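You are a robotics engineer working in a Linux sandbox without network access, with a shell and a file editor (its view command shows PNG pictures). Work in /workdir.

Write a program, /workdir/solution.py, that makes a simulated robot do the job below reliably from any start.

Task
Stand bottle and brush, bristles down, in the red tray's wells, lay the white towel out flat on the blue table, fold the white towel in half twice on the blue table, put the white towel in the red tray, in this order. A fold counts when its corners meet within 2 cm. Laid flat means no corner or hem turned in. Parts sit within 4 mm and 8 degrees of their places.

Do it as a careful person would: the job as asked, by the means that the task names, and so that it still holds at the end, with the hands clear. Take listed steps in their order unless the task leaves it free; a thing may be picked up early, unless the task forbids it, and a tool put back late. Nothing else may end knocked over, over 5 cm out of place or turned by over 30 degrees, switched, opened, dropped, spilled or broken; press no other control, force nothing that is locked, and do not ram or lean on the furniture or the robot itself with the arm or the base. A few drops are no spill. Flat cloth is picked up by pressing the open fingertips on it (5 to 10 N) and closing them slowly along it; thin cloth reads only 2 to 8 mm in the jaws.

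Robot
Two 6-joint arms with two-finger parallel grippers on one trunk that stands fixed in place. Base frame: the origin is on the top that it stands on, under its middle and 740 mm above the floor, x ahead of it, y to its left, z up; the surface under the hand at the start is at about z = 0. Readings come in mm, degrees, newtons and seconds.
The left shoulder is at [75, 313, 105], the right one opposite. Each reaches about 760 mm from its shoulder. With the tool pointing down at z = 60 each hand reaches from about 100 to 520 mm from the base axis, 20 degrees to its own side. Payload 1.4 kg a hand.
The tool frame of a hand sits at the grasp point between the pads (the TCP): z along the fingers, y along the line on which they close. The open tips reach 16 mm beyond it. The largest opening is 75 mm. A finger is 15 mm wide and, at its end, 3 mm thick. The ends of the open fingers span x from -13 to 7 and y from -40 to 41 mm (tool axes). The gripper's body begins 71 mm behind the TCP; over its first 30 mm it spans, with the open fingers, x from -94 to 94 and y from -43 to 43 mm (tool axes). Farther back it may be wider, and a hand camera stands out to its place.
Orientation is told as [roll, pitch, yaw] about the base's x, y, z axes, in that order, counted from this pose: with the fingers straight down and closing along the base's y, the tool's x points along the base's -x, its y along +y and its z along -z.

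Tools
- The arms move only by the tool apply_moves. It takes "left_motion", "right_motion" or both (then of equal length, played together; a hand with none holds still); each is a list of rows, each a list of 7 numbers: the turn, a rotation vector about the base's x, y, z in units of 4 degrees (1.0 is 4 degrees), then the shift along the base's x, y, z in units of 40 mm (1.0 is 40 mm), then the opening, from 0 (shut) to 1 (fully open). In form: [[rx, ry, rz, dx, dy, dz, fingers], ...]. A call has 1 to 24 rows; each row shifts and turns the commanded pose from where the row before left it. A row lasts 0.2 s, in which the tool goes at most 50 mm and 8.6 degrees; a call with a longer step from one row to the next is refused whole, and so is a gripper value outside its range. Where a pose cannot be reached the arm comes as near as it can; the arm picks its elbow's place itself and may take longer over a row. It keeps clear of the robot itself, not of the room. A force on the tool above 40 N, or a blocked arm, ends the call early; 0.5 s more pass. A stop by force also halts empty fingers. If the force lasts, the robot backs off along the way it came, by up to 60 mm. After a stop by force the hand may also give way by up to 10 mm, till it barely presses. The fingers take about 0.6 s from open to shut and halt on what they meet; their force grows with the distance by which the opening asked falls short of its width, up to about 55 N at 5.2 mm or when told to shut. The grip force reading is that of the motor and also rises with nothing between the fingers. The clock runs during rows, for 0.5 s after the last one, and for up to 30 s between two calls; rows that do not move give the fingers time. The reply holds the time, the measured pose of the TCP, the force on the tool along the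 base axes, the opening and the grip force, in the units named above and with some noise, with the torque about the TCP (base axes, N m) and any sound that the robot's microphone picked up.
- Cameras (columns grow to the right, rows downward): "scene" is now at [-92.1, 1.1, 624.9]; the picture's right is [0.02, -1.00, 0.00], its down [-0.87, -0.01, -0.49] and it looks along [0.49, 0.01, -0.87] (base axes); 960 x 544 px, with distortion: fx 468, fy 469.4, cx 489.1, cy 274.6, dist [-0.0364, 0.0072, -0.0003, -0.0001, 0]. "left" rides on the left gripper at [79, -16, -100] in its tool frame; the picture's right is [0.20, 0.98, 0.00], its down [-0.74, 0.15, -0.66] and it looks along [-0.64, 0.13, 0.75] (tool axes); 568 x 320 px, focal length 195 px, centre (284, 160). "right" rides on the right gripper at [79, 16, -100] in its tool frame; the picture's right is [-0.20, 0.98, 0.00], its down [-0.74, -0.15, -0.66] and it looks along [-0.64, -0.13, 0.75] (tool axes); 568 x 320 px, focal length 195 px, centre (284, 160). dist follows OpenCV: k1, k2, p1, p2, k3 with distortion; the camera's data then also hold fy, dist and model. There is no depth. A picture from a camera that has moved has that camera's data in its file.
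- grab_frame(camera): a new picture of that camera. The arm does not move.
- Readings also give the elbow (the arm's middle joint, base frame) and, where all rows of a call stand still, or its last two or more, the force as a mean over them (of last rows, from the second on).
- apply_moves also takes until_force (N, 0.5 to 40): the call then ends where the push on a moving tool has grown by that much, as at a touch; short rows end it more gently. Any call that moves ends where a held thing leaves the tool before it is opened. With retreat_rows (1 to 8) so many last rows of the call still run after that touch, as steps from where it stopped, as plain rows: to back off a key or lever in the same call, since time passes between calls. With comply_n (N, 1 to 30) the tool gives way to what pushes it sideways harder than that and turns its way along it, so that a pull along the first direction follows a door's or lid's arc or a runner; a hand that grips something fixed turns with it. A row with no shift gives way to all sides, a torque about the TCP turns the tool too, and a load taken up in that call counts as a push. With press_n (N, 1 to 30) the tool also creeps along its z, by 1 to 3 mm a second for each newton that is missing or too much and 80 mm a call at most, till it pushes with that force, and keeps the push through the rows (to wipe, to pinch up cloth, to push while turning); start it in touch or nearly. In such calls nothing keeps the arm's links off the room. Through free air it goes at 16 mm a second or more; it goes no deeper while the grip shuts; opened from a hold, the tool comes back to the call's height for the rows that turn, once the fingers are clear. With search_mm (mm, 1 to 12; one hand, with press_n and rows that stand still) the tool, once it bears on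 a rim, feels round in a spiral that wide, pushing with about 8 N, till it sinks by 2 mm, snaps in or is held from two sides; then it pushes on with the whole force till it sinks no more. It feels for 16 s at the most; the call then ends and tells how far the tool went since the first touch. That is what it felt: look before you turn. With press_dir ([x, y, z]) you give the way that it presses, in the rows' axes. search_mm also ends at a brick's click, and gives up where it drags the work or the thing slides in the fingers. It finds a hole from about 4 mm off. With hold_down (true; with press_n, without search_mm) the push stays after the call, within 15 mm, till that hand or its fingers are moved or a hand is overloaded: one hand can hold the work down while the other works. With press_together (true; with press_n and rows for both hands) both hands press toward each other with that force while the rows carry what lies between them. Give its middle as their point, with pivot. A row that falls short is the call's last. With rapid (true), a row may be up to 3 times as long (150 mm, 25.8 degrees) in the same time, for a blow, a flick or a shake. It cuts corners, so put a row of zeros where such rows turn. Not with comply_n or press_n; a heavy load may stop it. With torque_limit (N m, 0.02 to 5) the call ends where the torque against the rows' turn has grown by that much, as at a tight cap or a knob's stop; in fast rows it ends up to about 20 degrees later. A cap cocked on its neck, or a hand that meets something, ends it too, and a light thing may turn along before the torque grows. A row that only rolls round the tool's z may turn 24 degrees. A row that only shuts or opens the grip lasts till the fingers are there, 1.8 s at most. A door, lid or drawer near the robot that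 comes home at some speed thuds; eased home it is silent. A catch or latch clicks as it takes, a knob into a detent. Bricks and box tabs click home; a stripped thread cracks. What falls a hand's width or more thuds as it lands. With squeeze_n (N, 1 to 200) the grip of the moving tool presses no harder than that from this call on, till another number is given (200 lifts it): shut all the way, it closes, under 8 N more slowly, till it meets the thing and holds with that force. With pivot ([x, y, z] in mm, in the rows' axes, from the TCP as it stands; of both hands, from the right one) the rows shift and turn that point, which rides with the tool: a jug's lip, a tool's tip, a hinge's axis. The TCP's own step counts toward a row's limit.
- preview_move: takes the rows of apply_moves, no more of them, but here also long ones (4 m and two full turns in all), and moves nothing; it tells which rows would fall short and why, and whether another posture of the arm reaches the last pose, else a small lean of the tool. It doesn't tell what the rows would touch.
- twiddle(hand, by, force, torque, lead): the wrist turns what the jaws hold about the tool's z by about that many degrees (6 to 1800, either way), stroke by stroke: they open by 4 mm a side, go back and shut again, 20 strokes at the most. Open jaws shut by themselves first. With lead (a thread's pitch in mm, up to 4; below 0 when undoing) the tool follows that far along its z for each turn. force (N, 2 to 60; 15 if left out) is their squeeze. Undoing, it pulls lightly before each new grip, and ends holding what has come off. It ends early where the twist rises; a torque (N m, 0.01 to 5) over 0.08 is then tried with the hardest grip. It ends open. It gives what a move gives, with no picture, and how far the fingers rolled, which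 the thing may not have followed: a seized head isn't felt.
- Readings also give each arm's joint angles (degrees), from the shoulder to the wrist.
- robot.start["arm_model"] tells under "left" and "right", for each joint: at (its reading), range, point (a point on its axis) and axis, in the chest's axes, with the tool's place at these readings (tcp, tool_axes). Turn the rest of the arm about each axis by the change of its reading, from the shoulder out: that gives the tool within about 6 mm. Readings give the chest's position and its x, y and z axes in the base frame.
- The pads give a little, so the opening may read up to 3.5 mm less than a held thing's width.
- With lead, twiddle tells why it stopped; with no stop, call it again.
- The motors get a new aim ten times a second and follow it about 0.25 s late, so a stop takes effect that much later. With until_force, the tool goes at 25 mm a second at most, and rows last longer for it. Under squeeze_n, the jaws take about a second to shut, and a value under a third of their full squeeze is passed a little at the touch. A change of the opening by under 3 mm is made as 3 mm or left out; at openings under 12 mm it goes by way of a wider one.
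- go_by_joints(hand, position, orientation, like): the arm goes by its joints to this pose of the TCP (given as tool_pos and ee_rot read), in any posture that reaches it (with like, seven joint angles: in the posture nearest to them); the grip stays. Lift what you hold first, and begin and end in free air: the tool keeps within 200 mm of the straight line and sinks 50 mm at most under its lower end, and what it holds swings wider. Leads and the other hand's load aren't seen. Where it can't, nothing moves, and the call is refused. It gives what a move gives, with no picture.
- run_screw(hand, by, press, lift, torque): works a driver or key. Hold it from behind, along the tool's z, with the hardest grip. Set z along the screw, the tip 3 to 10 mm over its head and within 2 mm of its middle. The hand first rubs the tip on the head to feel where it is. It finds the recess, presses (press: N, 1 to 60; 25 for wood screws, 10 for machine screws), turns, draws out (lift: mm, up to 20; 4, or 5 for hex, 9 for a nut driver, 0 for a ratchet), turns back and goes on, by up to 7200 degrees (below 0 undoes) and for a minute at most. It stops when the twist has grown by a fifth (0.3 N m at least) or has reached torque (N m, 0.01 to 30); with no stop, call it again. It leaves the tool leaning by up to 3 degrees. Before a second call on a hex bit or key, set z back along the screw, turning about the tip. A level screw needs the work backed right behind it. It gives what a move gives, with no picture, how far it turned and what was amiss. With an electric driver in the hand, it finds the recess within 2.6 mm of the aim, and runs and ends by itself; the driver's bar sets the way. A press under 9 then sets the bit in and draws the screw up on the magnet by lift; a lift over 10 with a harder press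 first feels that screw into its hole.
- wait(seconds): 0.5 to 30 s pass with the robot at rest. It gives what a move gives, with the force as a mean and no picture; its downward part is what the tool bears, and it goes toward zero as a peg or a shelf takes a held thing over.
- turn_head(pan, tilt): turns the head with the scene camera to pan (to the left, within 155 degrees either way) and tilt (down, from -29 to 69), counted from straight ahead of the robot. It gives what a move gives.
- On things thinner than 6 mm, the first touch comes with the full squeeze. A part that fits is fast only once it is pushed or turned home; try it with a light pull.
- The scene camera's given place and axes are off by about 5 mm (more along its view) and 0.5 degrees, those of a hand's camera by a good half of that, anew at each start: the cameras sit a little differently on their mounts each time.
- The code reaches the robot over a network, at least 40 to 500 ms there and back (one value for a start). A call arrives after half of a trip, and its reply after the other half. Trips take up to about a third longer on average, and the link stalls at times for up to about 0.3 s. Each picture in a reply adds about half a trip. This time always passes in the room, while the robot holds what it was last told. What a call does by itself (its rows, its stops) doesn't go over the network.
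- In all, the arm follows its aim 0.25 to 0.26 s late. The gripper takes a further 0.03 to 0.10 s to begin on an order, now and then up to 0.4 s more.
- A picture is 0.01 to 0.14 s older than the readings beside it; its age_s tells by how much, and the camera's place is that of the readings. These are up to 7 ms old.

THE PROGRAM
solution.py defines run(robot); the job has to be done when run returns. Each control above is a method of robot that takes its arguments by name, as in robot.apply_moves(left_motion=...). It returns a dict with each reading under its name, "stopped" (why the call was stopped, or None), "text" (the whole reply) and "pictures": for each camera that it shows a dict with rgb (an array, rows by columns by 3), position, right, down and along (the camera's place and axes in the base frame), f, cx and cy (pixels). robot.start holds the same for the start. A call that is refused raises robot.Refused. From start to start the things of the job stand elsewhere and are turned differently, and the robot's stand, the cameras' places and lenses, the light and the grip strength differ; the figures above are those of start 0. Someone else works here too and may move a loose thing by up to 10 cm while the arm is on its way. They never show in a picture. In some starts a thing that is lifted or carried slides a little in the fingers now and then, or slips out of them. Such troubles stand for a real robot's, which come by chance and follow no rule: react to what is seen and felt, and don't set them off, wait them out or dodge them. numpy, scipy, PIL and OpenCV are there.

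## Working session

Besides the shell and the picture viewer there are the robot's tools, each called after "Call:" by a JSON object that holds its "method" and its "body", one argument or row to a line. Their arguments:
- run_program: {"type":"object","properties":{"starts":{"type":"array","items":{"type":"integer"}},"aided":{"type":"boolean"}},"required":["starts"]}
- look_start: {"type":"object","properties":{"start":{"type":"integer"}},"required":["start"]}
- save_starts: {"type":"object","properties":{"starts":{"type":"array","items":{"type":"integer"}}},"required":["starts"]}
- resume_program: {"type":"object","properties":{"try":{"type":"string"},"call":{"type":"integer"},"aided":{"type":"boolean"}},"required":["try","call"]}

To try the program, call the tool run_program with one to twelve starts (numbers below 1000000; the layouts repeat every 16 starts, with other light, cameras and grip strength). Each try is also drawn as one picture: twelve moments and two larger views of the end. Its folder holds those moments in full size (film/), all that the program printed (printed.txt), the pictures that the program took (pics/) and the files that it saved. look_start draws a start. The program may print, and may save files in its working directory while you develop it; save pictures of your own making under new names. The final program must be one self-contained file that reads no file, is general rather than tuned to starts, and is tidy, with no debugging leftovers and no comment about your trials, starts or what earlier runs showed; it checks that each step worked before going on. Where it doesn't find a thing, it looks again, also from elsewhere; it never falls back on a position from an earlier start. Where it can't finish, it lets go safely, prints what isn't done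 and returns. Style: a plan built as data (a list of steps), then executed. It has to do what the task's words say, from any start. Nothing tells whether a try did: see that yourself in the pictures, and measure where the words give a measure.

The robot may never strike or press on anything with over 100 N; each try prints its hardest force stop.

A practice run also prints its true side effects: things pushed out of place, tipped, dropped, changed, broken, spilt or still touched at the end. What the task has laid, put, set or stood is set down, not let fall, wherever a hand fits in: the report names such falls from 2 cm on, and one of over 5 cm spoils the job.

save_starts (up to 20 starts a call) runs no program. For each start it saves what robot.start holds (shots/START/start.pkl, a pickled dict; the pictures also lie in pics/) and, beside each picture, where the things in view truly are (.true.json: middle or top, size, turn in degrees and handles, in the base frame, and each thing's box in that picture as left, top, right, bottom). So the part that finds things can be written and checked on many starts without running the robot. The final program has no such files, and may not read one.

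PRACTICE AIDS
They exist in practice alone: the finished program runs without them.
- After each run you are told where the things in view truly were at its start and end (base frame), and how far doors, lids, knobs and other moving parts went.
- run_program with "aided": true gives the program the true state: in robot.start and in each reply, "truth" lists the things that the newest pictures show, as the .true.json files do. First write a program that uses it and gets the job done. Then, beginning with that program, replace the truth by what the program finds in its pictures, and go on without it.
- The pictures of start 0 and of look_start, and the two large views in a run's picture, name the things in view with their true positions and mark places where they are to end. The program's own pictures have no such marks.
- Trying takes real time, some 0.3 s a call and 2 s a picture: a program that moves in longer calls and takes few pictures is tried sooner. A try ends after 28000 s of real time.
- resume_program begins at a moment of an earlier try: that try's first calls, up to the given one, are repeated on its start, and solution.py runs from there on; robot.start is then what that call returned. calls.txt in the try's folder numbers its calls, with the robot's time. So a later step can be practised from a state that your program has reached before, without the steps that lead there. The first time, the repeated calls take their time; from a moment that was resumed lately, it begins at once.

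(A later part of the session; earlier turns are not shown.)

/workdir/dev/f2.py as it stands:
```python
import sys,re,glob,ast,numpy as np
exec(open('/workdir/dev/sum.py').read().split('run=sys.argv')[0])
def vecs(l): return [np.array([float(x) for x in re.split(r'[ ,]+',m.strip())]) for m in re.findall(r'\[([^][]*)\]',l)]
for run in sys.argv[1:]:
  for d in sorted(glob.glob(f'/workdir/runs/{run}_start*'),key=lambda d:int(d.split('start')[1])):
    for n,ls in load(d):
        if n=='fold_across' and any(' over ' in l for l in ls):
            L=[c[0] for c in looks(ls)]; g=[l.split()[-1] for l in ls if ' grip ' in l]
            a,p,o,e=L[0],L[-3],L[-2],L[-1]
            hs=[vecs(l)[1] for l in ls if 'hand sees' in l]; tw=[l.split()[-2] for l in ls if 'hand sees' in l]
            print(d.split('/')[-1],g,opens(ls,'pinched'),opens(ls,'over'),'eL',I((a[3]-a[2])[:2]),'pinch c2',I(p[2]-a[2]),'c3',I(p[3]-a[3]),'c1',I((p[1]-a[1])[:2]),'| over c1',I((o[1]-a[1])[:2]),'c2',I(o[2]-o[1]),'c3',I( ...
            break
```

```bash
cd /workdir && sed -n '/STEP fold_away/,/STEP draw/p' runs/036_start53/notes.txt | sed -E 's/F\[[^]]*\] ?//g' | grep -vE "still there" | awk '!/look/ || /scene/' | cut -c1-170; python3 dev/f2.py 036 | sed 's/036_start//'
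```

```text
 170.4 STEP fold_away
 170.4 look 023 scene  [[215, -481, 3], [506, -478, 3], [505, -73, 3], [213, -59, 3]] top 9.0 open 0.99
 180.0 look 024 scene  [[215, -481, 3], [506, -478, 3], [505, -73, 3], [213, -59, 3]] top 9.0 open 0.99
 180.0 hand sees left [216.  -58.2   0. ] [-9.2  5.7  0. ] 2 0.99
 188.1 pressed L [204.2, -65.4, 22.3] [16.8, -0.5, -89.5] o32.3 g0.1 
 192.9 pinched L [218.2, -64.0, 27.7] [16.9, 0.0, -89.6] o2.5 g37.2 
 196.5 hand sees right [ 217.2 -479.2    0. ] [-4.  3.  0.] 0 0.86
 204.2 pressed R [210.8, -458.6, 22.1] [16.9, 0.1, -91.4] o32.1 g0.0 
 209.0 pinched R [225.4, -454.8, 32.0] [17.2, 1.6, -91.6] o2.3 g44.6 
 209.0 held left [ 16.6 -15.3  12.6]
 209.0 held right [16.8 18.7 16.6]
 209.0 look 027 scene  [[228, -474, 15], [506, -478, 3], [505, -73, 3], [229, -58, 11]] top 20.0 open 0.97
 211.4 pulled L [166.7, -70.5, 33.8] [0.4, 0.1, -89.1] o2.3 g36.6 R [173.4, -459.9, 34.5] [0.8, -0.8, -90.9] o2.3 g44.6 
 211.4 look 028 scene  [[174, -480, 14], [459, -486, 3], [464, -66, 3], [174, -64, 11]] top 19.0 open 1.0
 216.5 corner left [457.  -66.9   0. ] [2. 7. 0.]
 216.5 corner right [ 460.3 -473.4    0. ] [-0.5 -9.   0. ]
 224.7 sag 5.588483101656784
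 226.7 CUT L [430.0, -75.7, 40.3] [14.8, -15.0, -91.1] o0.0 g46.6 stopped in row 1 (left hand): the held thing left the tool; 
 226.7 corner left [459.  -59.9   0. ] [-1.  5.  0.]
 226.7 corner right [ 459.8 -482.4    0. ] [-1. -2.  0.]
 228.0 trouble L [438.0, -73.6, 44.1] [15.5, -15.2, -91.3] o0.0 g45.8 R [444.6, -467.4, 37.3] [0.0, -0.1, -91.4] o2.3 g44.6 
 239.5 look 033 scene  [[452, -481, 14], [461, -486, 3], [465, -66, 3], [448, -74, 12]] top 19.0 open 0.56
 239.5 size [417.4 420.6] [143.7 148.8]
 239.5 STEP draw_strip
50 ['90'] ['5.4'] ['5.4'] eL -7,-9 pinch c2 -12,-393,62 c3 -13,-392,51 c1 3,8 | over c1 2,2 c2 -11,1,23 c3 -18,-6,21 | end c1 0,0 c2 -9,-1,16 c3 -16,-6,6 tw -2 2 2 0
51 ['90'] ['5.1'] ['5.1'] eL -5,-15 pinch c2 -22,-390,68 c3 -22,-387,47 c1 5,7 | over c1 -2,-4 c2 -9,1,32 c3 -14,-8,25 | end c1 0,1 c2 -6,-2,18 c3 -12,-10,9 tw -4 -2 -2 -4
52 ['90'] ['4.0'] ['4.0'] eL -2,-13 pinch c2 -25,-383,73 c3 -22,-386,48 c1 4,8 | over c1 2,0 c2 -15,5,36 c3 -13,-7,25 | end c1 0,0 c2 -8,-3,19 c3 -10,-8,7 tw -4 2 0 -2
53 ['90'] ['4.0'] ['4.0'] eL -17,-7 pinch c2 -11,-383,64 c3 -10,-388,60 c1 4,9 | over c1 4,5 c2 -15,5,37 c3 -26,-5,28 | end c1 0,0 c2 -8,-4,18 c3 -27,-16,7 tw -2 2 0 2
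55 ['90'] ['4.2'] ['4.1'] eL -4,-9 pinch c2 -32,-378,79 c3 -21,-390,58 c1 2,7 | over c1 -6,0 c2 -19,12,42 c3 -11,-7,30 | end c1 0,1 c2 -2,-4,20 c3 -4,-13,5 tw -2 2 0 0
56 ['90'] ['3.8'] ['4.1'] eL -6,-5 pinch c2 -28,-373,67 c3 -25,-384,49 c1 3,7 | over c1 -2,-7 c2 -16,17,34 c3 -16,2,25 | end c1 0,0 c2 -10,11,19 c3 -13,-2,11 tw -10 -6 -8 -10
57 ['90'] ['3.9'] ['3.9'] eL -1,-7 pinch c2 -16,-388,60 c3 -11,-397,50 c1 3,8 | over c1 4,5 c2 -17,1,31 c3 -11,-16,19 | end c1 0,0 c2 -13,-6,22 c3 -9,-18,5 tw 0 0 0 0
59 ['90'] ['3.8'] ['3.8'] eL -1,-1 pinch c2 -33,-362,73 c3 -36,-371,60 c1 3,13 | over c1 3,11 c2 -15,12,41 c3 -17,-2,41 | end c1 0,1 c2 -5,-2,19 c3 -7,-22,2 tw -8 -2 -2 -8
62 ['90'] ['4.0'] ['4.0'] eL -1,-9 pinch c2 -30,-385,66 c3 -24,-393,45 c1 3,7 | over c1 -1,-1 c2 -7,2,26 c3 -2,-8,20 | end c1 0,0 c2 -1,0,18 c3 1,-9,11 tw -2 2 2 -2
63 ['90'] ['3.9'] ['3.9'] eL -5,-12 pinch c2 -12,-394,60 c3 -10,-396,45 c1 2,8 | over c1 2,7 c2 -14,-3,31 c3 -16,-11,19 | end c1 0,0 c2 -12,-8,16 c3 -15,-12,9 tw -2 0 -2 -4
```

```bash
cd /workdir && wc -l src/*.py && cat dev/mk.sh && cat src/i_cloth.py
```

```text
  125 src/a_geom.py
  130 src/b_rig.py
   68 src/c_view.py
  118 src/d_shapes.py
   76 src/e_find.py
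   50 src/f_cell.py
  222 src/g_parts.py
  138 src/h_towel.py
  415 src/i_cloth.py
   49 src/z_plan.py
 1391 total
#!/bin/bash
cd /workdir; cat src/[a-z]_*.py dev/dbg2.py dev/$1.py > solution.py; python3 -m pyflakes solution.py 2>/dev/null | head; python3 -c "import ast;ast.parse(open('solution.py').read())"; date
# ---------------------------------------------------------------- handling the towel

# The opening to begin with, the inner fingertip's depth from the hem, the fingers' tilt toward the cloth, the push,
# and how well the hand's picture has to agree with the towel's outline.
Pinch = namedtuple("Pinch", "gap depth tilt force agreement")
FINE_PINCH, FIRM_PINCH = Pinch(32, 17, 17, 4, 0.72), Pinch(34, 18, 12, 5, 0.72)
MIDDLING_PINCH, DEEP_PINCH = Pinch(42, 27, 9, 5, 0.68), Pinch(50, 34, 10, 7, 0.5)
INWARD = {"left": -1, "right": 1}


def lowest_tip(rotation, gap):
    """How far the lower fingertip lies under the tool's point."""
    return abs(rotation[2, 1]) * gap / 2 - rotation[2] @ BETWEEN_TIPS


def tool_pose(hand, tips, rotation):
    """The pose that has the fingertips at a point, with the rotation or as near to it as the arm allows."""
    rotation = within_reach(hand, tips - rotation @ BETWEEN_TIPS + 8 * UP, rotation)
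    return tips - rotation @ BETWEEN_TIPS, rotation


def touch_down(rig, hand, force):
    rig.nudge({hand: UP * (lowest_tip(rig.rotation(hand), rig.gap[hand]) + 5 - rig.position(hand)[2])},
              pace=6, until_force=12)
    rig.press([hand], force)
    if rig.position(hand)[2] - lowest_tip(rig.rotation(hand), rig.gap[hand]) > 26:
        raise Trouble("the fingers have not come down to the table")


def still_holding(rig, hands):
    if any(rig.opening(hand) < 0.7 for hand in hands):
        raise Trouble("the towel is not in the fingers")


def pinch(cell, hand, towel, spot, aside, inward, yaw, style, hover=30.0, trust=(40, 40), error=0.0):
    """Pinch up the hem at aside from a spot of the outline; gives what seen_by_hand made of that spot.

    The spot is moved by the error already known, then by the hand's own sighting: by trust at most, along the hem
    and across it.
    """
    rig, spot = cell.rig, spot + error
    place = at_height(spot + aside + inward * style.depth / 2, hover + 25)
    outward = level(place - ARM_FOOT[hand])

    def pose(spot, twist):
        rotation = leaned(hand, place + 12 * outward, pointing(facing(yaw + twist), inward, style.tilt),
                          outward - min(outward @ inward, 0) * inward)
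        if rotation is None:
            raise Trouble("the towel is out of reach")
        inner_tip = rotation @ (BETWEEN_TIPS + [0, np.sign(rotation[:, 1] @ inward) * style.gap / 2, 0])
        return at_height(spot + aside + inward * style.depth - turn(-UP * twist) @ inner_tip,
                         hover + lowest_tip(rotation, style.gap)), rotation

    rig.travel({hand: pose(spot, 0)}, gap=style.gap)
    rig.settle({hand: pose(spot, 0)[0]}, 4.0)
    if all(rig.gap.values()):
        still_there(cell, towel)
    seen, twist = seen_by_hand(cell, hand, towel.moved(error), spot, style.agreement)
    spot = spot + sum(way * np.clip((seen - spot) @ way, -most, most) for way, most in zip((left_of(inward), inward), trust))
    rig.go(hand, *pose(spot, twist), pace=20)
    rig.settle({hand: pose(spot, twist)[0]}, 1.5)
    touch_down(rig, hand, style.force)
    SHOW('pressed', [hand])
    count, still = int(style.gap / 8), (0 * UP, 0 * UP)
    closing = [(0 * UP, inward * 0.45 * style.gap / count, style.gap * (1 - row / count)) for row in range(1, count + 1)]
    rig.play({hand: [(*still, style.gap)] * 2 + closing + [(*still, 0)] * 3},
             press_n=style.force, press_dir=[0, 0, -1], squeeze_n=200)
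    rig.fingers([hand], 0)
    rig.lift_off([hand])
    SHOW('pinched', [hand])
    still_holding(rig, [hand])
    return spot, twist


def carry(rig, paths, pace):
    if not rig.move(paths, pace=pace):
        raise Trouble("a hand was stopped while it carried the towel")
    still_holding(rig, paths)


def slide(cell, towel, spots, ways):
    """Press on the cloth at a spot for each hand and slide it along the table."""
    rig, hovers = cell.rig, {}
    for hand, yaw in zip(HANDS, (-120, -45)):
        farther = max(spots[hand], spots[hand] + ways[hand], key=lambda spot: span(spot - ARM_FOOT[hand]))
        hovers[hand] = tool_pose(hand, spots[hand] + 40 * UP, tool_pose(hand, farther + 40 * UP, facing(yaw))[1])
    rig.travel(hovers, gap=16)
    rig.settle({hand: hovers[hand][0] for hand in HANDS}, 4.0)
    still_there(cell, towel)
    for hand in HANDS:
        rig.nudge({hand: UP * (12 - rig.fingertips(hand)[2])}, pace=6, until_force=12)
    rig.press(HANDS, 5)
    SHOW('slide')
    rig.nudge(ways, pace=12, press_n=5, press_dir=[0, 0, -1])
    SHOW('slid'); NOTE('ways', *ways.values())
    rig.lift_off(HANDS)
    rig.shift(HANDS, 40 * UP, pace=20)


def towel_lane(cell, margin=23):
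    """The y of the towel's left and right end where it lies between the tray and the blue table's right edge."""
    right = cell.table[0, 1] + margin
    return {"left": right + TOWEL_LENGTH, "right": right}


def nearest_hem(y):
    """The least x at which the right hand can still work at a hem."""
    return max(172.0, ARM_FOOT["right"][0] + np.sqrt(max(150 ** 2 - (y - ARM_FOOT["right"][1]) ** 2, 0)))


# ---------------------------------------------------------------- laying it flat

def take_long_edge(cell, towel):
    """Pull the towel's left edge straight by its far corner, then take its near corner too."""
    rig = cell.rig
    corner, _, back = towel.corner(heading(45))
    pinch(cell, "right", towel, corner, 40 * back, left_of(back), bearing(-back), DEEP_PINCH, hover=40, trust=(10, 10))
    start = rig.position("right")
    pulled = np.array([615.0, min(start[1], -110.0), 60.0])
    trailing = towel.corner(heading(140))[0]
    trailing = pulled + min(span(trailing - pulled), 385) * level(trailing - pulled)
    edge = -np.degrees(np.arcsin(np.clip((trailing[1] + 220) / 350, 0.5, 0.75)))
    swung = at_height(trailing + 350 * heading(edge), 70)
    carry(rig, {"right": [(start + 25 * UP, rig.rotation("right")), (pulled, facing(0)), (swung, facing(-30))]}, 15)

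    for _ in range(5):
        towel = survey_towel(cell, ["left"])
        corner, _, short_edge = towel.corner(heading(edge + 140))
        crowding = corner[1] + 45 - cell.in_tray([0, -165, 0])[1]
        if crowding > 0:
            carry(rig, {"right": [(rig.position("right") + heading(-62) * (1.6 * crowding + 15), facing(-30))]}, 15)
            continue
        try:
            pinch(cell, "left", towel, corner, 14 * left_of(short_edge), short_edge, bearing(short_edge) + 90, DEEP_PINCH)
            return
        except Trouble:
            rig.withdraw(["left"])
    raise Trouble("the towel's second corner could not be taken")


def take_near_corners(cell, towel, ahead, styles):
    """Pinch both near corners with the first style that holds; gives where each hand saw its corner, and its twist."""
    sightings = {}
    for hand, aside in zip(HANDS, (-13, 17)):
        for style in styles:
            try:
                sightings[hand] = pinch(cell, hand, towel, towel.near[hand], aside * left_of(ahead), ahead,
                                        bearing(ahead) - 90, style)
                break
            except Trouble:
                if cell.rig.gap[hand] or style is styles[-1]:
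                    raise
                cell.rig.withdraw([hand])
    return sightings


def lay_towel(cell, margins, lag):
    """Hang the towel up by the held edge and lay it down away from the robot, the left hand behind by lag.

    The loose hem is first dragged a little way, which pulls it out where it has landed tucked under.
    """
    rig, lane = cell.rig, towel_lane(cell)
    rows = {hand: lane[hand] + INWARD[hand] * margins[hand] for hand in HANDS}
    nearest = next(x for x in range(185, 300, 5)
                   if leaned("right", np.array([x, rows["right"], 325]), facing(-90)) is not None)
    hung = {"left": np.array([nearest - lag, rows["left"], 325]), "right": np.array([nearest, rows["right"], 325])}

    held = {hand: rig.position(hand) for hand in HANDS}
    yaws = {hand: yaw_of(rig.rotation(hand)) for hand in HANDS}
    first, last = (points["right"] - points["left"] for points in (held, hung))
    centre, goal = held["left"] + first / 2, np.array([340, hung["left"][1] + last[1] / 2, 325])
    paths = {hand: [] for hand in HANDS}
    for share in np.arange(1, 9) / 8:
        half = heading(bearing(first) * (1 - share) + bearing(last) * share) \
            * (span(first) * (1 - share) + span(last) * share) / 2
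        point = centre + (goal - centre) * [share, share, share ** 0.6]
        for hand in HANDS:
            paths[hand].append((point + INWARD[hand] * half, facing(yaws[hand] * (1 - share) - 90 * share)))
    carry(rig, paths, 25)

    cell.look('scene')
    stations = (60, 330), (0, 325), (5, 288), (45, 271), (103, 256), (148, 216), (203, 153), (256, 88), (296, 48), (328, 35)
    carry(rig, {hand: [(at_height(hung[hand] + [x, 0, 0], z), facing(-90)) for x, z in stations] for hand in HANDS}, 19)
    SHOW('laid')
    rig.fingers(HANDS, 45, rows=2)
    rig.shift(HANDS, [22, 0, 5], 70 * UP, pace=14)


def smooth_towel(cell, towel):
    """Draw the towel square and taut by two corners."""
    lane, nearest = towel_lane(cell), min(corner[0] for corner in towel.near.values())
    if nearest > nearest_hem(lane["right"]) + 12:
        corners, outward, x = towel.near, -towel.ahead, np.clip(nearest - 35, nearest_hem(lane["right"]), 220)
    else:
        corners, outward, x = towel.far, towel.ahead, min(max(corner[0] for corner in towel.far.values()) + 25, 525)
    slide(cell, towel, {hand: corners[hand] - 30 * outward + 32 * INWARD[hand] * towel.left for hand in HANDS},
          {hand: np.array([x, lane[hand] - 4 * INWARD[hand], 0]) - corners[hand] for hand in HANDS})


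def flatten_towel(cell):
    """Spread a crumpled towel; smooth one that is laid out, or turn it over where smoothing is not enough."""
    towel = survey_towel(cell)
    spread, before, cell.towel_was = towel.area / TOWEL_LENGTH / TOWEL_WIDTH, cell.towel_was, None
    if spread < 0.78 or towel.lengths().min() < 0.8 * TOWEL_LENGTH:
        take_long_edge(cell, towel)
        lay_towel(cell, {"left": 18, "right": 36}, 55 if cell.rig.opening("left") > 3.9 else 12)
        cell.towel_was = "laid"
    elif before == "smoothed" and not towel.is_flat() or before == "laid" and spread < 0.93:
        take_near_corners(cell, towel, towel.ahead, (MIDDLING_PINCH, DEEP_PINCH))
        lay_towel(cell, {"left": 12, "right": 12}, 5)
        cell.towel_was = "laid"
    else:
        smooth_towel(cell, towel)
        cell.towel_was = "smoothed"


def towel_lies_flat(cell):
    """Flat, all on the blue table, and with room for a hand between it and the tray."""
    towel = survey_towel(cell)
    NOTE('flat', towel.lengths(), towel.depths(), towel.is_flat(), round(towel.area / TOWEL_LENGTH / TOWEL_WIDTH, 3))
    return towel.is_flat() and over_table(towel.outline, cell.table, 3).all() and abs(bearing(towel.ahead)) < 5 \
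        and towel.near["left"][1] < cell.in_tray([0, -165, 0])[1] - 18


# ---------------------------------------------------------------- folding and stowing it

def fold_away(cell):
    """First fold: both hands lay the near corners on the far ones.

    They stop short by the lip that unrolls from the fingers. The upper layer is laid a little to the right,
    for it comes out longer on the inside of the second fold.
    """
    rig, towel = cell.rig, survey_towel(cell)
    ahead = level(sum(towel.far.values()) - sum(towel.near.values()))
    inward = {hand: INWARD[hand] * left_of(ahead) for hand in HANDS}
    offsets = {"left": 24 * inward["left"] - 14 * ahead, "right": 13 * inward["right"] - 11 * ahead}
    room = min(towel.near["right"][0] - nearest_hem(towel.near["right"][1]), towel.near["left"][0] - 160)
    pull = -ahead * np.clip(room, 8, 85)
    starts, far, twists, sags = {}, {}, {}, dict.fromkeys(HANDS, 0.0)
    for hand, (near, twists[hand]) in take_near_corners(cell, towel, ahead, (FINE_PINCH, FIRM_PINCH, MIDDLING_PINCH)).items():
        starts[hand] = near + (offsets[hand] @ inward[hand]) * inward[hand] + pull
        far[hand] = towel.far[hand] + near - towel.near[hand] + pull
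        NOTE('held', hand, rig.fingertips(hand) - near)
    cell.look('scene')

    def arc(*stations):
        return {hand: [tool_pose(hand, at_height(starts[hand] + share * (far[hand] + offsets[hand] - starts[hand]), z + sags[hand]),
                                 facing(bearing(ahead) - 90 + twists[hand])) for share, z in stations] for hand in HANDS}

    def sight():
        """Follow the far corners; gives by how much they were missed."""
        before = dict(far)
        far.update({hand: corner_seen(cell, hand, far[hand], ahead, inward[hand], sags[hand]) for hand in HANDS})
        return max((far[hand] - before[hand]) @ ahead for hand in HANDS)

    def close_in(share, z):
        carry(rig, arc((share, z)), 10)
        rig.settle({hand: poses[0][0] for hand, poses in arc((share, z)).items()}, 2.0)

    carry(rig, arc((0.0, 16)), 8)
    SHOW('pulled'); cell.look('scene')
    carry(rig, arc((0.08, 45), (0.28, 88), (0.5, 103), (0.7, 84), (0.8, 58), (0.86, 44)), 16)
    sight()
    close_in(0.965, 30)
    if rig.rotation("left")[2, 2] > -0.95:
        rig.nudge({"left": -12 * UP}, pace=6)
        rig.press(["left"], 2)
        sags["left"] = float(np.clip(rig.fingertips("left")[2] - 7, -5, 18))
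        NOTE('sag', sags['left'])
        rig.lift_off(["left"], 10)
    sight()
    close_in(1.0, 20)
    if sight() > 5:
        NOTE('chase')
        carry(rig, arc((1.0, 36)), 10)
        close_in(1.0, 20)
    SHOW('over'); NOTE('tips', rig.fingertips('left'), rig.fingertips('right')); cell.look('left'); cell.look('right'); cell.look('scene')
    rig.play({hand: [(0 * UP, 4 * ahead, gap) for gap in (14, 28)] for hand in HANDS})
    rig.shift(HANDS, 14 * ahead + 6 * UP, 70 * UP, pace=12)


def folded_to(cell, length, depth):
    """Whether the towel's outline is no larger than that of a true fold, nor much smaller."""
    towel = survey_towel(cell)
    NOTE('size', towel.lengths(), towel.depths())
    excess = np.r_[towel.lengths() - length, towel.depths() - depth]
    return bool(np.all((excess > -30) & (excess < 30)))


def draw_strip(cell):
    """Slide the folded strip in line with the tray, with room for a hand between them."""
    towel, lane = survey_towel(cell), towel_lane(cell, 18)
    length, back = towel.lengths().mean(), towel.depths().mean() / 2 - 38
    ends = {hand: (towel.near[hand] + towel.far[hand]) / 2 for hand in HANDS}
    goals = {hand: np.array([cell.tray[0][0] - 3, lane["right"] + length * (hand == "left"), 0]) for hand in HANDS}
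    along = level(ends["left"] - ends["right"])
    spots = {hand: ends[hand] + 60 * INWARD[hand] * along + back * left_of(along) for hand in HANDS}
    slide(cell, towel, spots, {hand: goals[hand] + [-back, 60 * INWARD[hand], 0] - spots[hand] for hand in HANDS})


def strip_in_line(cell):
    towel = survey_towel(cell)
    ends = {hand: (towel.near[hand] + towel.far[hand]) / 2 for hand in HANDS}
    NOTE('in line', *ends.values())
    return all(abs(end[0] - cell.tray[0][0]) < 24 for end in ends.values()) \
        and ends["left"][1] < cell.in_tray([0, -165, 0])[1] - 36 and over_table(towel.outline, cell.table, 0).all()


def fold_across(cell):
    """Second fold: the right hand lays the strip's left end on its right end, crease on crease."""
    rig, towel = cell.rig, survey_towel(cell)
    if towel.lengths().min() < 0.85 * TOWEL_LENGTH:
        raise Trouble("the towel does not lie as a strip")
    across = level(towel.far["right"] + towel.near["right"] - towel.far["left"] - towel.near["left"])
    ahead, grip = left_of(across), 90
    marks, middles = {}, {}
    for hand, outward in (("left", -across), ("right", across)):
        crease = towel.edge(towel.near[hand] + 40 * ahead - 35 * outward, -ahead)
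        marks[hand], middles[hand] = (towel.edge(crease + depth * ahead, outward) for depth in (20, grip))

    def pose(tips, twist, tilt):
        return tool_pose("right", tips, pointing(facing(bearing(ahead) + twist), -across, tilt))

    def sight(end, tilt):
        rig.travel({"right": pose(marks[end] + 10 * ahead + 42 * UP, 0, tilt)}, gap=MIDDLING_PINCH.gap)
        seen, twist = seen_by_hand(cell, "right", towel, marks[end])
        return seen + turn(-UP * twist) @ (middles[end] - marks[end]) - middles[end], twist

    error, last_twist = sight("right", 40)
    target = middles["right"] + error
    error = sight("left", -MIDDLING_PINCH.tilt)[0]
    source, twist = pinch(cell, "right", towel, middles["left"], 0 * UP, across, bearing(ahead), MIDDLING_PINCH,
                          hover=34, trust=(0, 20), error=error)
    start = rig.fingertips("right")
    NOTE('held', start - source); cell.look('scene'); NOTE('grip', grip)

    def arc(*stations):
        return {"right": [pose(at_height(start + share * (target - 6 * ahead - 2 * across - start), z),
                               twist + share * (last_twist - 7 - twist), tilt) for share, z, tilt in stations]}

    carry(rig, arc((0.08, 64, -8), (0.28, 134, 0), (0.5, 166, 15), (0.7, 146, 30), (0.86, 102, 40), (0.94, 58, 40)), 16)
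    SHOW('short', ['right']); cell.look('scene')
    shift = target - middles["right"]
    with suppress(Trouble):
        seen = seen_by_hand(cell, "right", towel.moved(shift), marks["right"] + shift + 15 * ahead, beyond=across)[0]
        target = target + np.clip((seen - marks["right"] - shift) @ across, -20, 20) * across
    carry(rig, arc((1.0, 26, 40)), 10)
    rig.settle({"right": arc((1.0, 26, 40))["right"][0][0]}, 2.0)
    SHOW('over', ['right']); NOTE('tips', rig.fingertips('right'), target); cell.look('right'); cell.look('scene')
    rig.fingers(["right"], 22, rows=2)
    rig.shift(["right"], 25 * across + 15 * UP, 10 * across + 55 * UP, pace=12)


def scoop_crease(cell, towel, crease):
    """Slide the left hand's lower finger under the packet's crease and close on all its layers."""
    rig, inward, gap = cell.rig, -towel.left, 54
    rotation = pointing(facing(bearing(towel.ahead)), inward, 63)
    hover = crease - 25 * inward + 25 * UP - rotation @ (BETWEEN_TIPS + [0, gap / 2, 0])
    rig.travel({"left": (hover, rotation)}, gap=gap)
    rig.settle({"left": hover}, 2.5)
    still_there(cell, towel)
    touch_down(rig, "left", 4)
    rig.lift_off(["left"], 2)
    rig.nudge({"left": 22 * inward}, pace=7.5)
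    rig.press(["left"], 2, rows=4)
    rig.nudge({"left": 15 * inward + 2 * UP}, pace=5)
    SHOW('under', ['left'])
    rig.play({"left": [(0 * UP, -1.2 * UP * (20 < opening < 46), opening) for opening in (*range(gap - 4, 20, -4), 14, 7, 0, 0)]})


def nip_crease(cell, crease):
    """Take the packet's crease from above, as is needed where it lies by or in the tray."""
    rig = cell.rig
    if cell.from_tray(crease)[1] > 70:
        raise Trouble("no hand fits between the towel and the wells")
    rig.travel({"left": tool_pose("left", crease + cell.tray_shift + [0, -10, 80], facing(0))}, gap=44)
    rig.nudge({"left": -55 * UP}, pace=6, until_force=12)
    rig.press(["left"], 5, rows=10)
    rig.fingers(["left"], 0, rows=7, press_n=5, press_dir=[0, 0, -1])
    rig.fingers(["left"], 0, rows=2)


def stow_towel(cell):
    """Take the packet by its crease and draw it over the rim into the tray, until its open end is inside too."""
    rig, towel = cell.rig, survey_towel(cell)
    crease = towel.edge((sum(towel.near.values()) + sum(towel.far.values())) / 4, towel.left)
    if cell.from_tray(crease)[1] < -320:
        scoop_crease(cell, towel, crease)
    else:
        nip_crease(cell, crease)
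    rig.lift_off(["left"])
    SHOW('crease', ['left'])
    still_holding(rig, ["left"])

    def poses(*stations):
        return [(cell.in_tray([0, y, z]) + cell.tray_shift, pointing(facing(0), heading(-90), tilt))
                for y, z, tilt in stations if y > min(cell.from_tray(crease)[1], 10)]

    lifted = rig.position("left") + [0, 25, 28], pointing(rig.rotation("left"), heading(90), 13)
    carry(rig, {"left": [lifted] + poses((-250, 80, 35), (-210, 105, 35), (-130, 105, 35))}, 14)
    carry(rig, {"left": poses((-35, 95, 35), (15, 72, 15), (42, 46, 0))}, 14)
    more = np.clip(-136 - packet_end(cell), 0, 40)
    NOTE('more', more)
    carry(rig, {"left": poses((42 + more, 46, -0.6 * more))}, 10)
    SHOW('stowed', ['left']); cell.look('scene')
    rig.fingers(["left"], 36)
    rig.shift(["left"], [0, -10 - more, 90], pace=15)


def towel_in_tray(cell):
    outline = cell.from_tray(survey_towel(cell).outline)
    NOTE('in tray', outline.min(0), outline.max(0))
    return bool(np.all((outline[:, :2] > [-110, -163]) & (outline[:, :2] < [130, 112])))
```

```bash
cd /workdir && cat src/h_towel.py src/z_plan.py
```

```text
# ---------------------------------------------------------------- seeing the towel

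TOWEL_LENGTH, TOWEL_WIDTH = 420.0, 295.0


class Towel:
    """The towel's outline on the table, clockwise from above, as the scene camera sees it."""

    def __init__(self, outline):
        outline = outline[::-1] if cv2.contourArea(outline[:, :2].astype(np.float32), True) > 0 else outline
        self.outline = along_loop(outline, outline[:, :2], 1.0)[0]
        flat = self.outline[:, :2].astype(np.float32)
        self.area = cv2.contourArea(flat)
        self.ahead = heading(wrapped(cv2.minAreaRect(flat)[2], 90))
        self.left = left_of(self.ahead)
        self.far, self.near = ({hand: self.corner(way * self.ahead + side * self.left)[0]
                                for hand, side in zip(HANDS, (1, -1))} for way in (1, -1))

    def corner(self, direction):
        """The outline's outermost point toward a direction, and the ways along the outline from it."""
        index = int(np.argmax(self.outline @ direction))
        run = lambda steps: np.take(self.outline, index + steps, 0, mode="wrap")
        return (at_height(run(0), 0), *(level(run(way * 110) - run(way * 20)) for way in (1, -1)))

    def edge(self, inside, direction):
        """Where the outline lies from a point within it toward a direction."""
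        offsets = self.outline - at_height(inside, self.outline[0, 2])
        beside = (abs(offsets @ left_of(direction)) < 12) & (offsets @ direction > 0)
        if not beside.any():
            raise Trouble("the towel has not the shape that it should have")
        return at_height(inside, 0) + direction * np.median(offsets[beside] @ direction)

    def moved(self, shift):
        return Towel(self.outline + shift)

    def lengths(self):
        """From left to right, at the near and at the far edge."""
        return np.array([span(row["left"] - row["right"]) for row in (self.near, self.far)])

    def depths(self):
        """From near to far, at the left and at the right end."""
        return np.array([span(self.far[hand] - self.near[hand]) for hand in HANDS])

    def is_flat(self):
        """A turned-in corner or hem, or a ruck, shortens a side or takes from the area."""
        return (self.area > 0.957 * TOWEL_LENGTH * TOWEL_WIDTH and max(np.ptp(self.lengths()), np.ptp(self.depths())) < 20
                and 0.95 < self.depths().min() / self.lengths().max() * TOWEL_LENGTH / TOWEL_WIDTH < 1.1)


def find_towel(view, table, arms=()):
    """The largest white patch on the table; arms are points along the upper arms, which are white too."""
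    white = view.mask("white") * (view.light > 0.25)
    for point in arms:
        radius = 42 * view.focal[0] / max((point - view.origin) @ view.axes[2], 100)
        cv2.circle(white, tuple(int(pixel) for pixel in view.project(point)), int(radius), 0, -1)
    points = grid(table[0] + [40, 2], table[1] + [25, 0], 1.0, 5)
    bright = cv2.morphologyEx((sample(white, view.project(points)) > 0.5).astype(np.uint8), cv2.MORPH_OPEN, np.ones((5, 5)))
    padded = cv2.morphologyEx(np.pad(bright, 20), cv2.MORPH_CLOSE, cv2.getStructuringElement(cv2.MORPH_ELLIPSE, (17, 17)))
    patches = blobs(padded[20:-20, 20:-20], 8000)
    if not patches:
        return None
    contour = max(cv2.findContours(patches[0].astype(np.uint8), cv2.RETR_EXTERNAL, cv2.CHAIN_APPROX_NONE)[0], key=len)
    contour = cv2.approxPolyDP(contour, 1.0, True)[:, 0]
    return Towel(points[contour[:, 1], contour[:, 0]])


def survey_towel(cell, hands=HANDS):
    """The towel as it is seen with these hands parked."""
    cell.park(hands)
    arms = [point for hand in hands for point in np.linspace(ARM_FOOT[hand] + 105 * UP, cell.rig.now[hand + "_elbow"], 20)]
    return cell.survey(lambda view: find_towel(view, cell.table, arms), "towel", park=False)


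def still_there(cell, towel):
    """Make sure that the bare table does not show where the towel lay."""
    view, ways = cell.look("scene"), np.roll(towel.outline, -12, 0) - np.roll(towel.outline, 12, 0)
    inside = towel.outline[None] - 9 * np.array([left_of(level(way)) for way in ways])
    bare = sample(view.mask("table") * (1 - view.mask("white")) * (view.light > -0.35), view.project(inside))
    NOTE('still there', round(float(bare.mean()), 3))
    if bare.mean() > 0.12:
        raise Trouble("the towel has been moved")


def packet_end(cell):
    """The y, in the tray's axes, at which the white of the packet begins."""
    view, points = cell.look("scene"), grid((-60, -230), (60, -60), 2.0, 18)
    white = sample(view.mask("white"), view.project(cell.tray[0] + points @ cell.tray[1].T)) > 0.5
    white = cv2.morphologyEx(white.astype(np.uint8), cv2.MORPH_OPEN, np.ones((5, 5)))
    return points[white.mean(1) > 0.25, 0, 1].min(initial=-60)


def corner_seen(cell, hand, guess, ahead, inward, sag):
    """The end of the far hem near a guess, for a hand that hangs lower than it reads by sag."""
    view, points = cell.look(hand), grid(guess - 50, guess + 50, 0.5, 4 + sag)
    white = view.mask("white")
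    hem = sample(white, view.project(points)) * sample(view.mask("table") * (1 - white), view.project(points + 6 * ahead))
    patches = blobs(cv2.morphologyEx((hem > 0.5).astype(np.uint8), cv2.MORPH_OPEN, np.ones((3, 3))), 150)
    if not patches:
        return guess
    corner = at_height(points[patches[0]][np.argmax(points[patches[0]] @ (ahead - inward))], 0)
    NOTE('corner', hand, guess, corner - guess)
    return corner if abs(corner - guess).max() < 45 else guess


def seen_by_hand(cell, hand, towel, spot, least=0.72, beyond=None):
    """Where a spot of the towel's outline lies for a hand, and by how much that hand must turn to be true to it.

    The hand's picture is matched with the outline; with beyond, only what lies that way from the fingertips.
    """
    view, half, slack = cell.look(hand), 70, 40
    marks = view.mask("white") - view.mask("table") * (1 - view.mask("white"))
    around = grid(spot - half - slack, spot + half + slack - 0.5, 1.0, 0)
    known = np.where(over_table(around, cell.table, 4), -1, around[..., 1] < cell.table[0, 1] - 14).astype(np.float32)
    cv2.fillPoly(known, [np.round(towel.outline[:, :2] - around[0, 0, :2]).astype(np.int32)], 1)
    window = grid((-half, -half), (half, half), 1.0, 4)
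    steps = -grid((-slack, -slack), (slack + 1, slack + 1), 1.0, 0)
    seen = spot
    for _ in range(2):
        fits = []
        for twist in range(-10, 11, 2):
            points = seen + window @ turn(UP * twist).T
            weight = np.exp(-np.sum(window[..., :2] ** 2, 2) / 2 / 34 ** 2)
            if beyond is not None:
                weight *= (points - view.on_plane(view.project(cell.rig.fingertips(hand)), 4)) @ beyond > 8
            patch = (sample(marks, view.project(points)) * weight).astype(np.float32)
            match = cv2.matchTemplate(known, patch, cv2.TM_CCORR) / (abs(patch).sum() + 1e-6)
            places = seen + steps @ turn(UP * twist).T
            merit = match - 3e-5 * np.sum((places - spot) ** 2, 2) - 1e-4 * twist ** 2
            best = np.unravel_index(np.argmax(merit), merit.shape)
            fits.append((merit[best], match[best], places[best], twist))
        _, agreement, seen, twist = max(fits, key=lambda fit: fit[0])
    NOTE('hand sees', hand, spot, seen - spot, twist, round(agreement, 2))
    if agreement < least:
        raise Trouble("the towel is not where it was")
    tool = at_height(cell.rig.position(hand), 0)
    return tool + turn(-UP * twist) @ (seen - tool), twist


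# ---------------------------------------------------------------- the plan

Step = namedtuple("Step", "name act worked tries")
PLAN = [
    Step("stand the bottle in its well",
         lambda cell: stand_part(cell, "bottle"), lambda cell: part_stands(cell, "bottle"), 5),
    Step("stand the brush in its well",
         lambda cell: stand_part(cell, "brush"), lambda cell: part_stands(cell, "brush"), 5),
    Step("lay the towel out flat", flatten_towel, towel_lies_flat, 10),
    Step("fold the towel in half", fold_away, lambda cell: folded_to(cell, TOWEL_LENGTH, TOWEL_WIDTH / 2), 3),
    Step("draw the folded towel in line with the tray", draw_strip, strip_in_line, 3),
    Step("fold the towel in half again", fold_across, lambda cell: folded_to(cell, TOWEL_LENGTH / 2, TOWEL_WIDTH / 2), 3),
    Step("put the towel in the tray", stow_towel, towel_in_tray, 3),
]


def let_go(cell):
    """Set down whatever the hands hold, and take them away."""
    rig = cell.rig
    for hand in HANDS:
        if rig.gap[hand] == 0 and rig.opening(hand) > 0.7:
            rig.go(hand, at_height(rig.position(hand), 40), pace=10, until_force=12)
    rig.withdraw(HANDS)


def carry_out(cell, step):
    for _ in range(step.tries):
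        try:
            NOTE('STEP', step.act.__name__); _WATCH[0] = step.name.split()[2] if 'stand' in step.name else 'towel'
            step.act(cell)
        except (Trouble, cell.robot.Refused) as trouble:
            print(f"{step.name}: {trouble}"); SHOW('trouble')
            let_go(cell)
        try:
            if step.worked(cell):
                return True
            print('check failed:', step.name)
        except Trouble as trouble:
            print(f"{step.name}: {trouble}")
    return False


def run(robot):
    cell = Cell(robot)
    for index, step in enumerate(PLAN):
        if not carry_out(cell, step):
            print("Not done:", "; ".join(left.name for left in PLAN[index:]))
            break
    NOTE('STEP end'); cell.look('scene')
```

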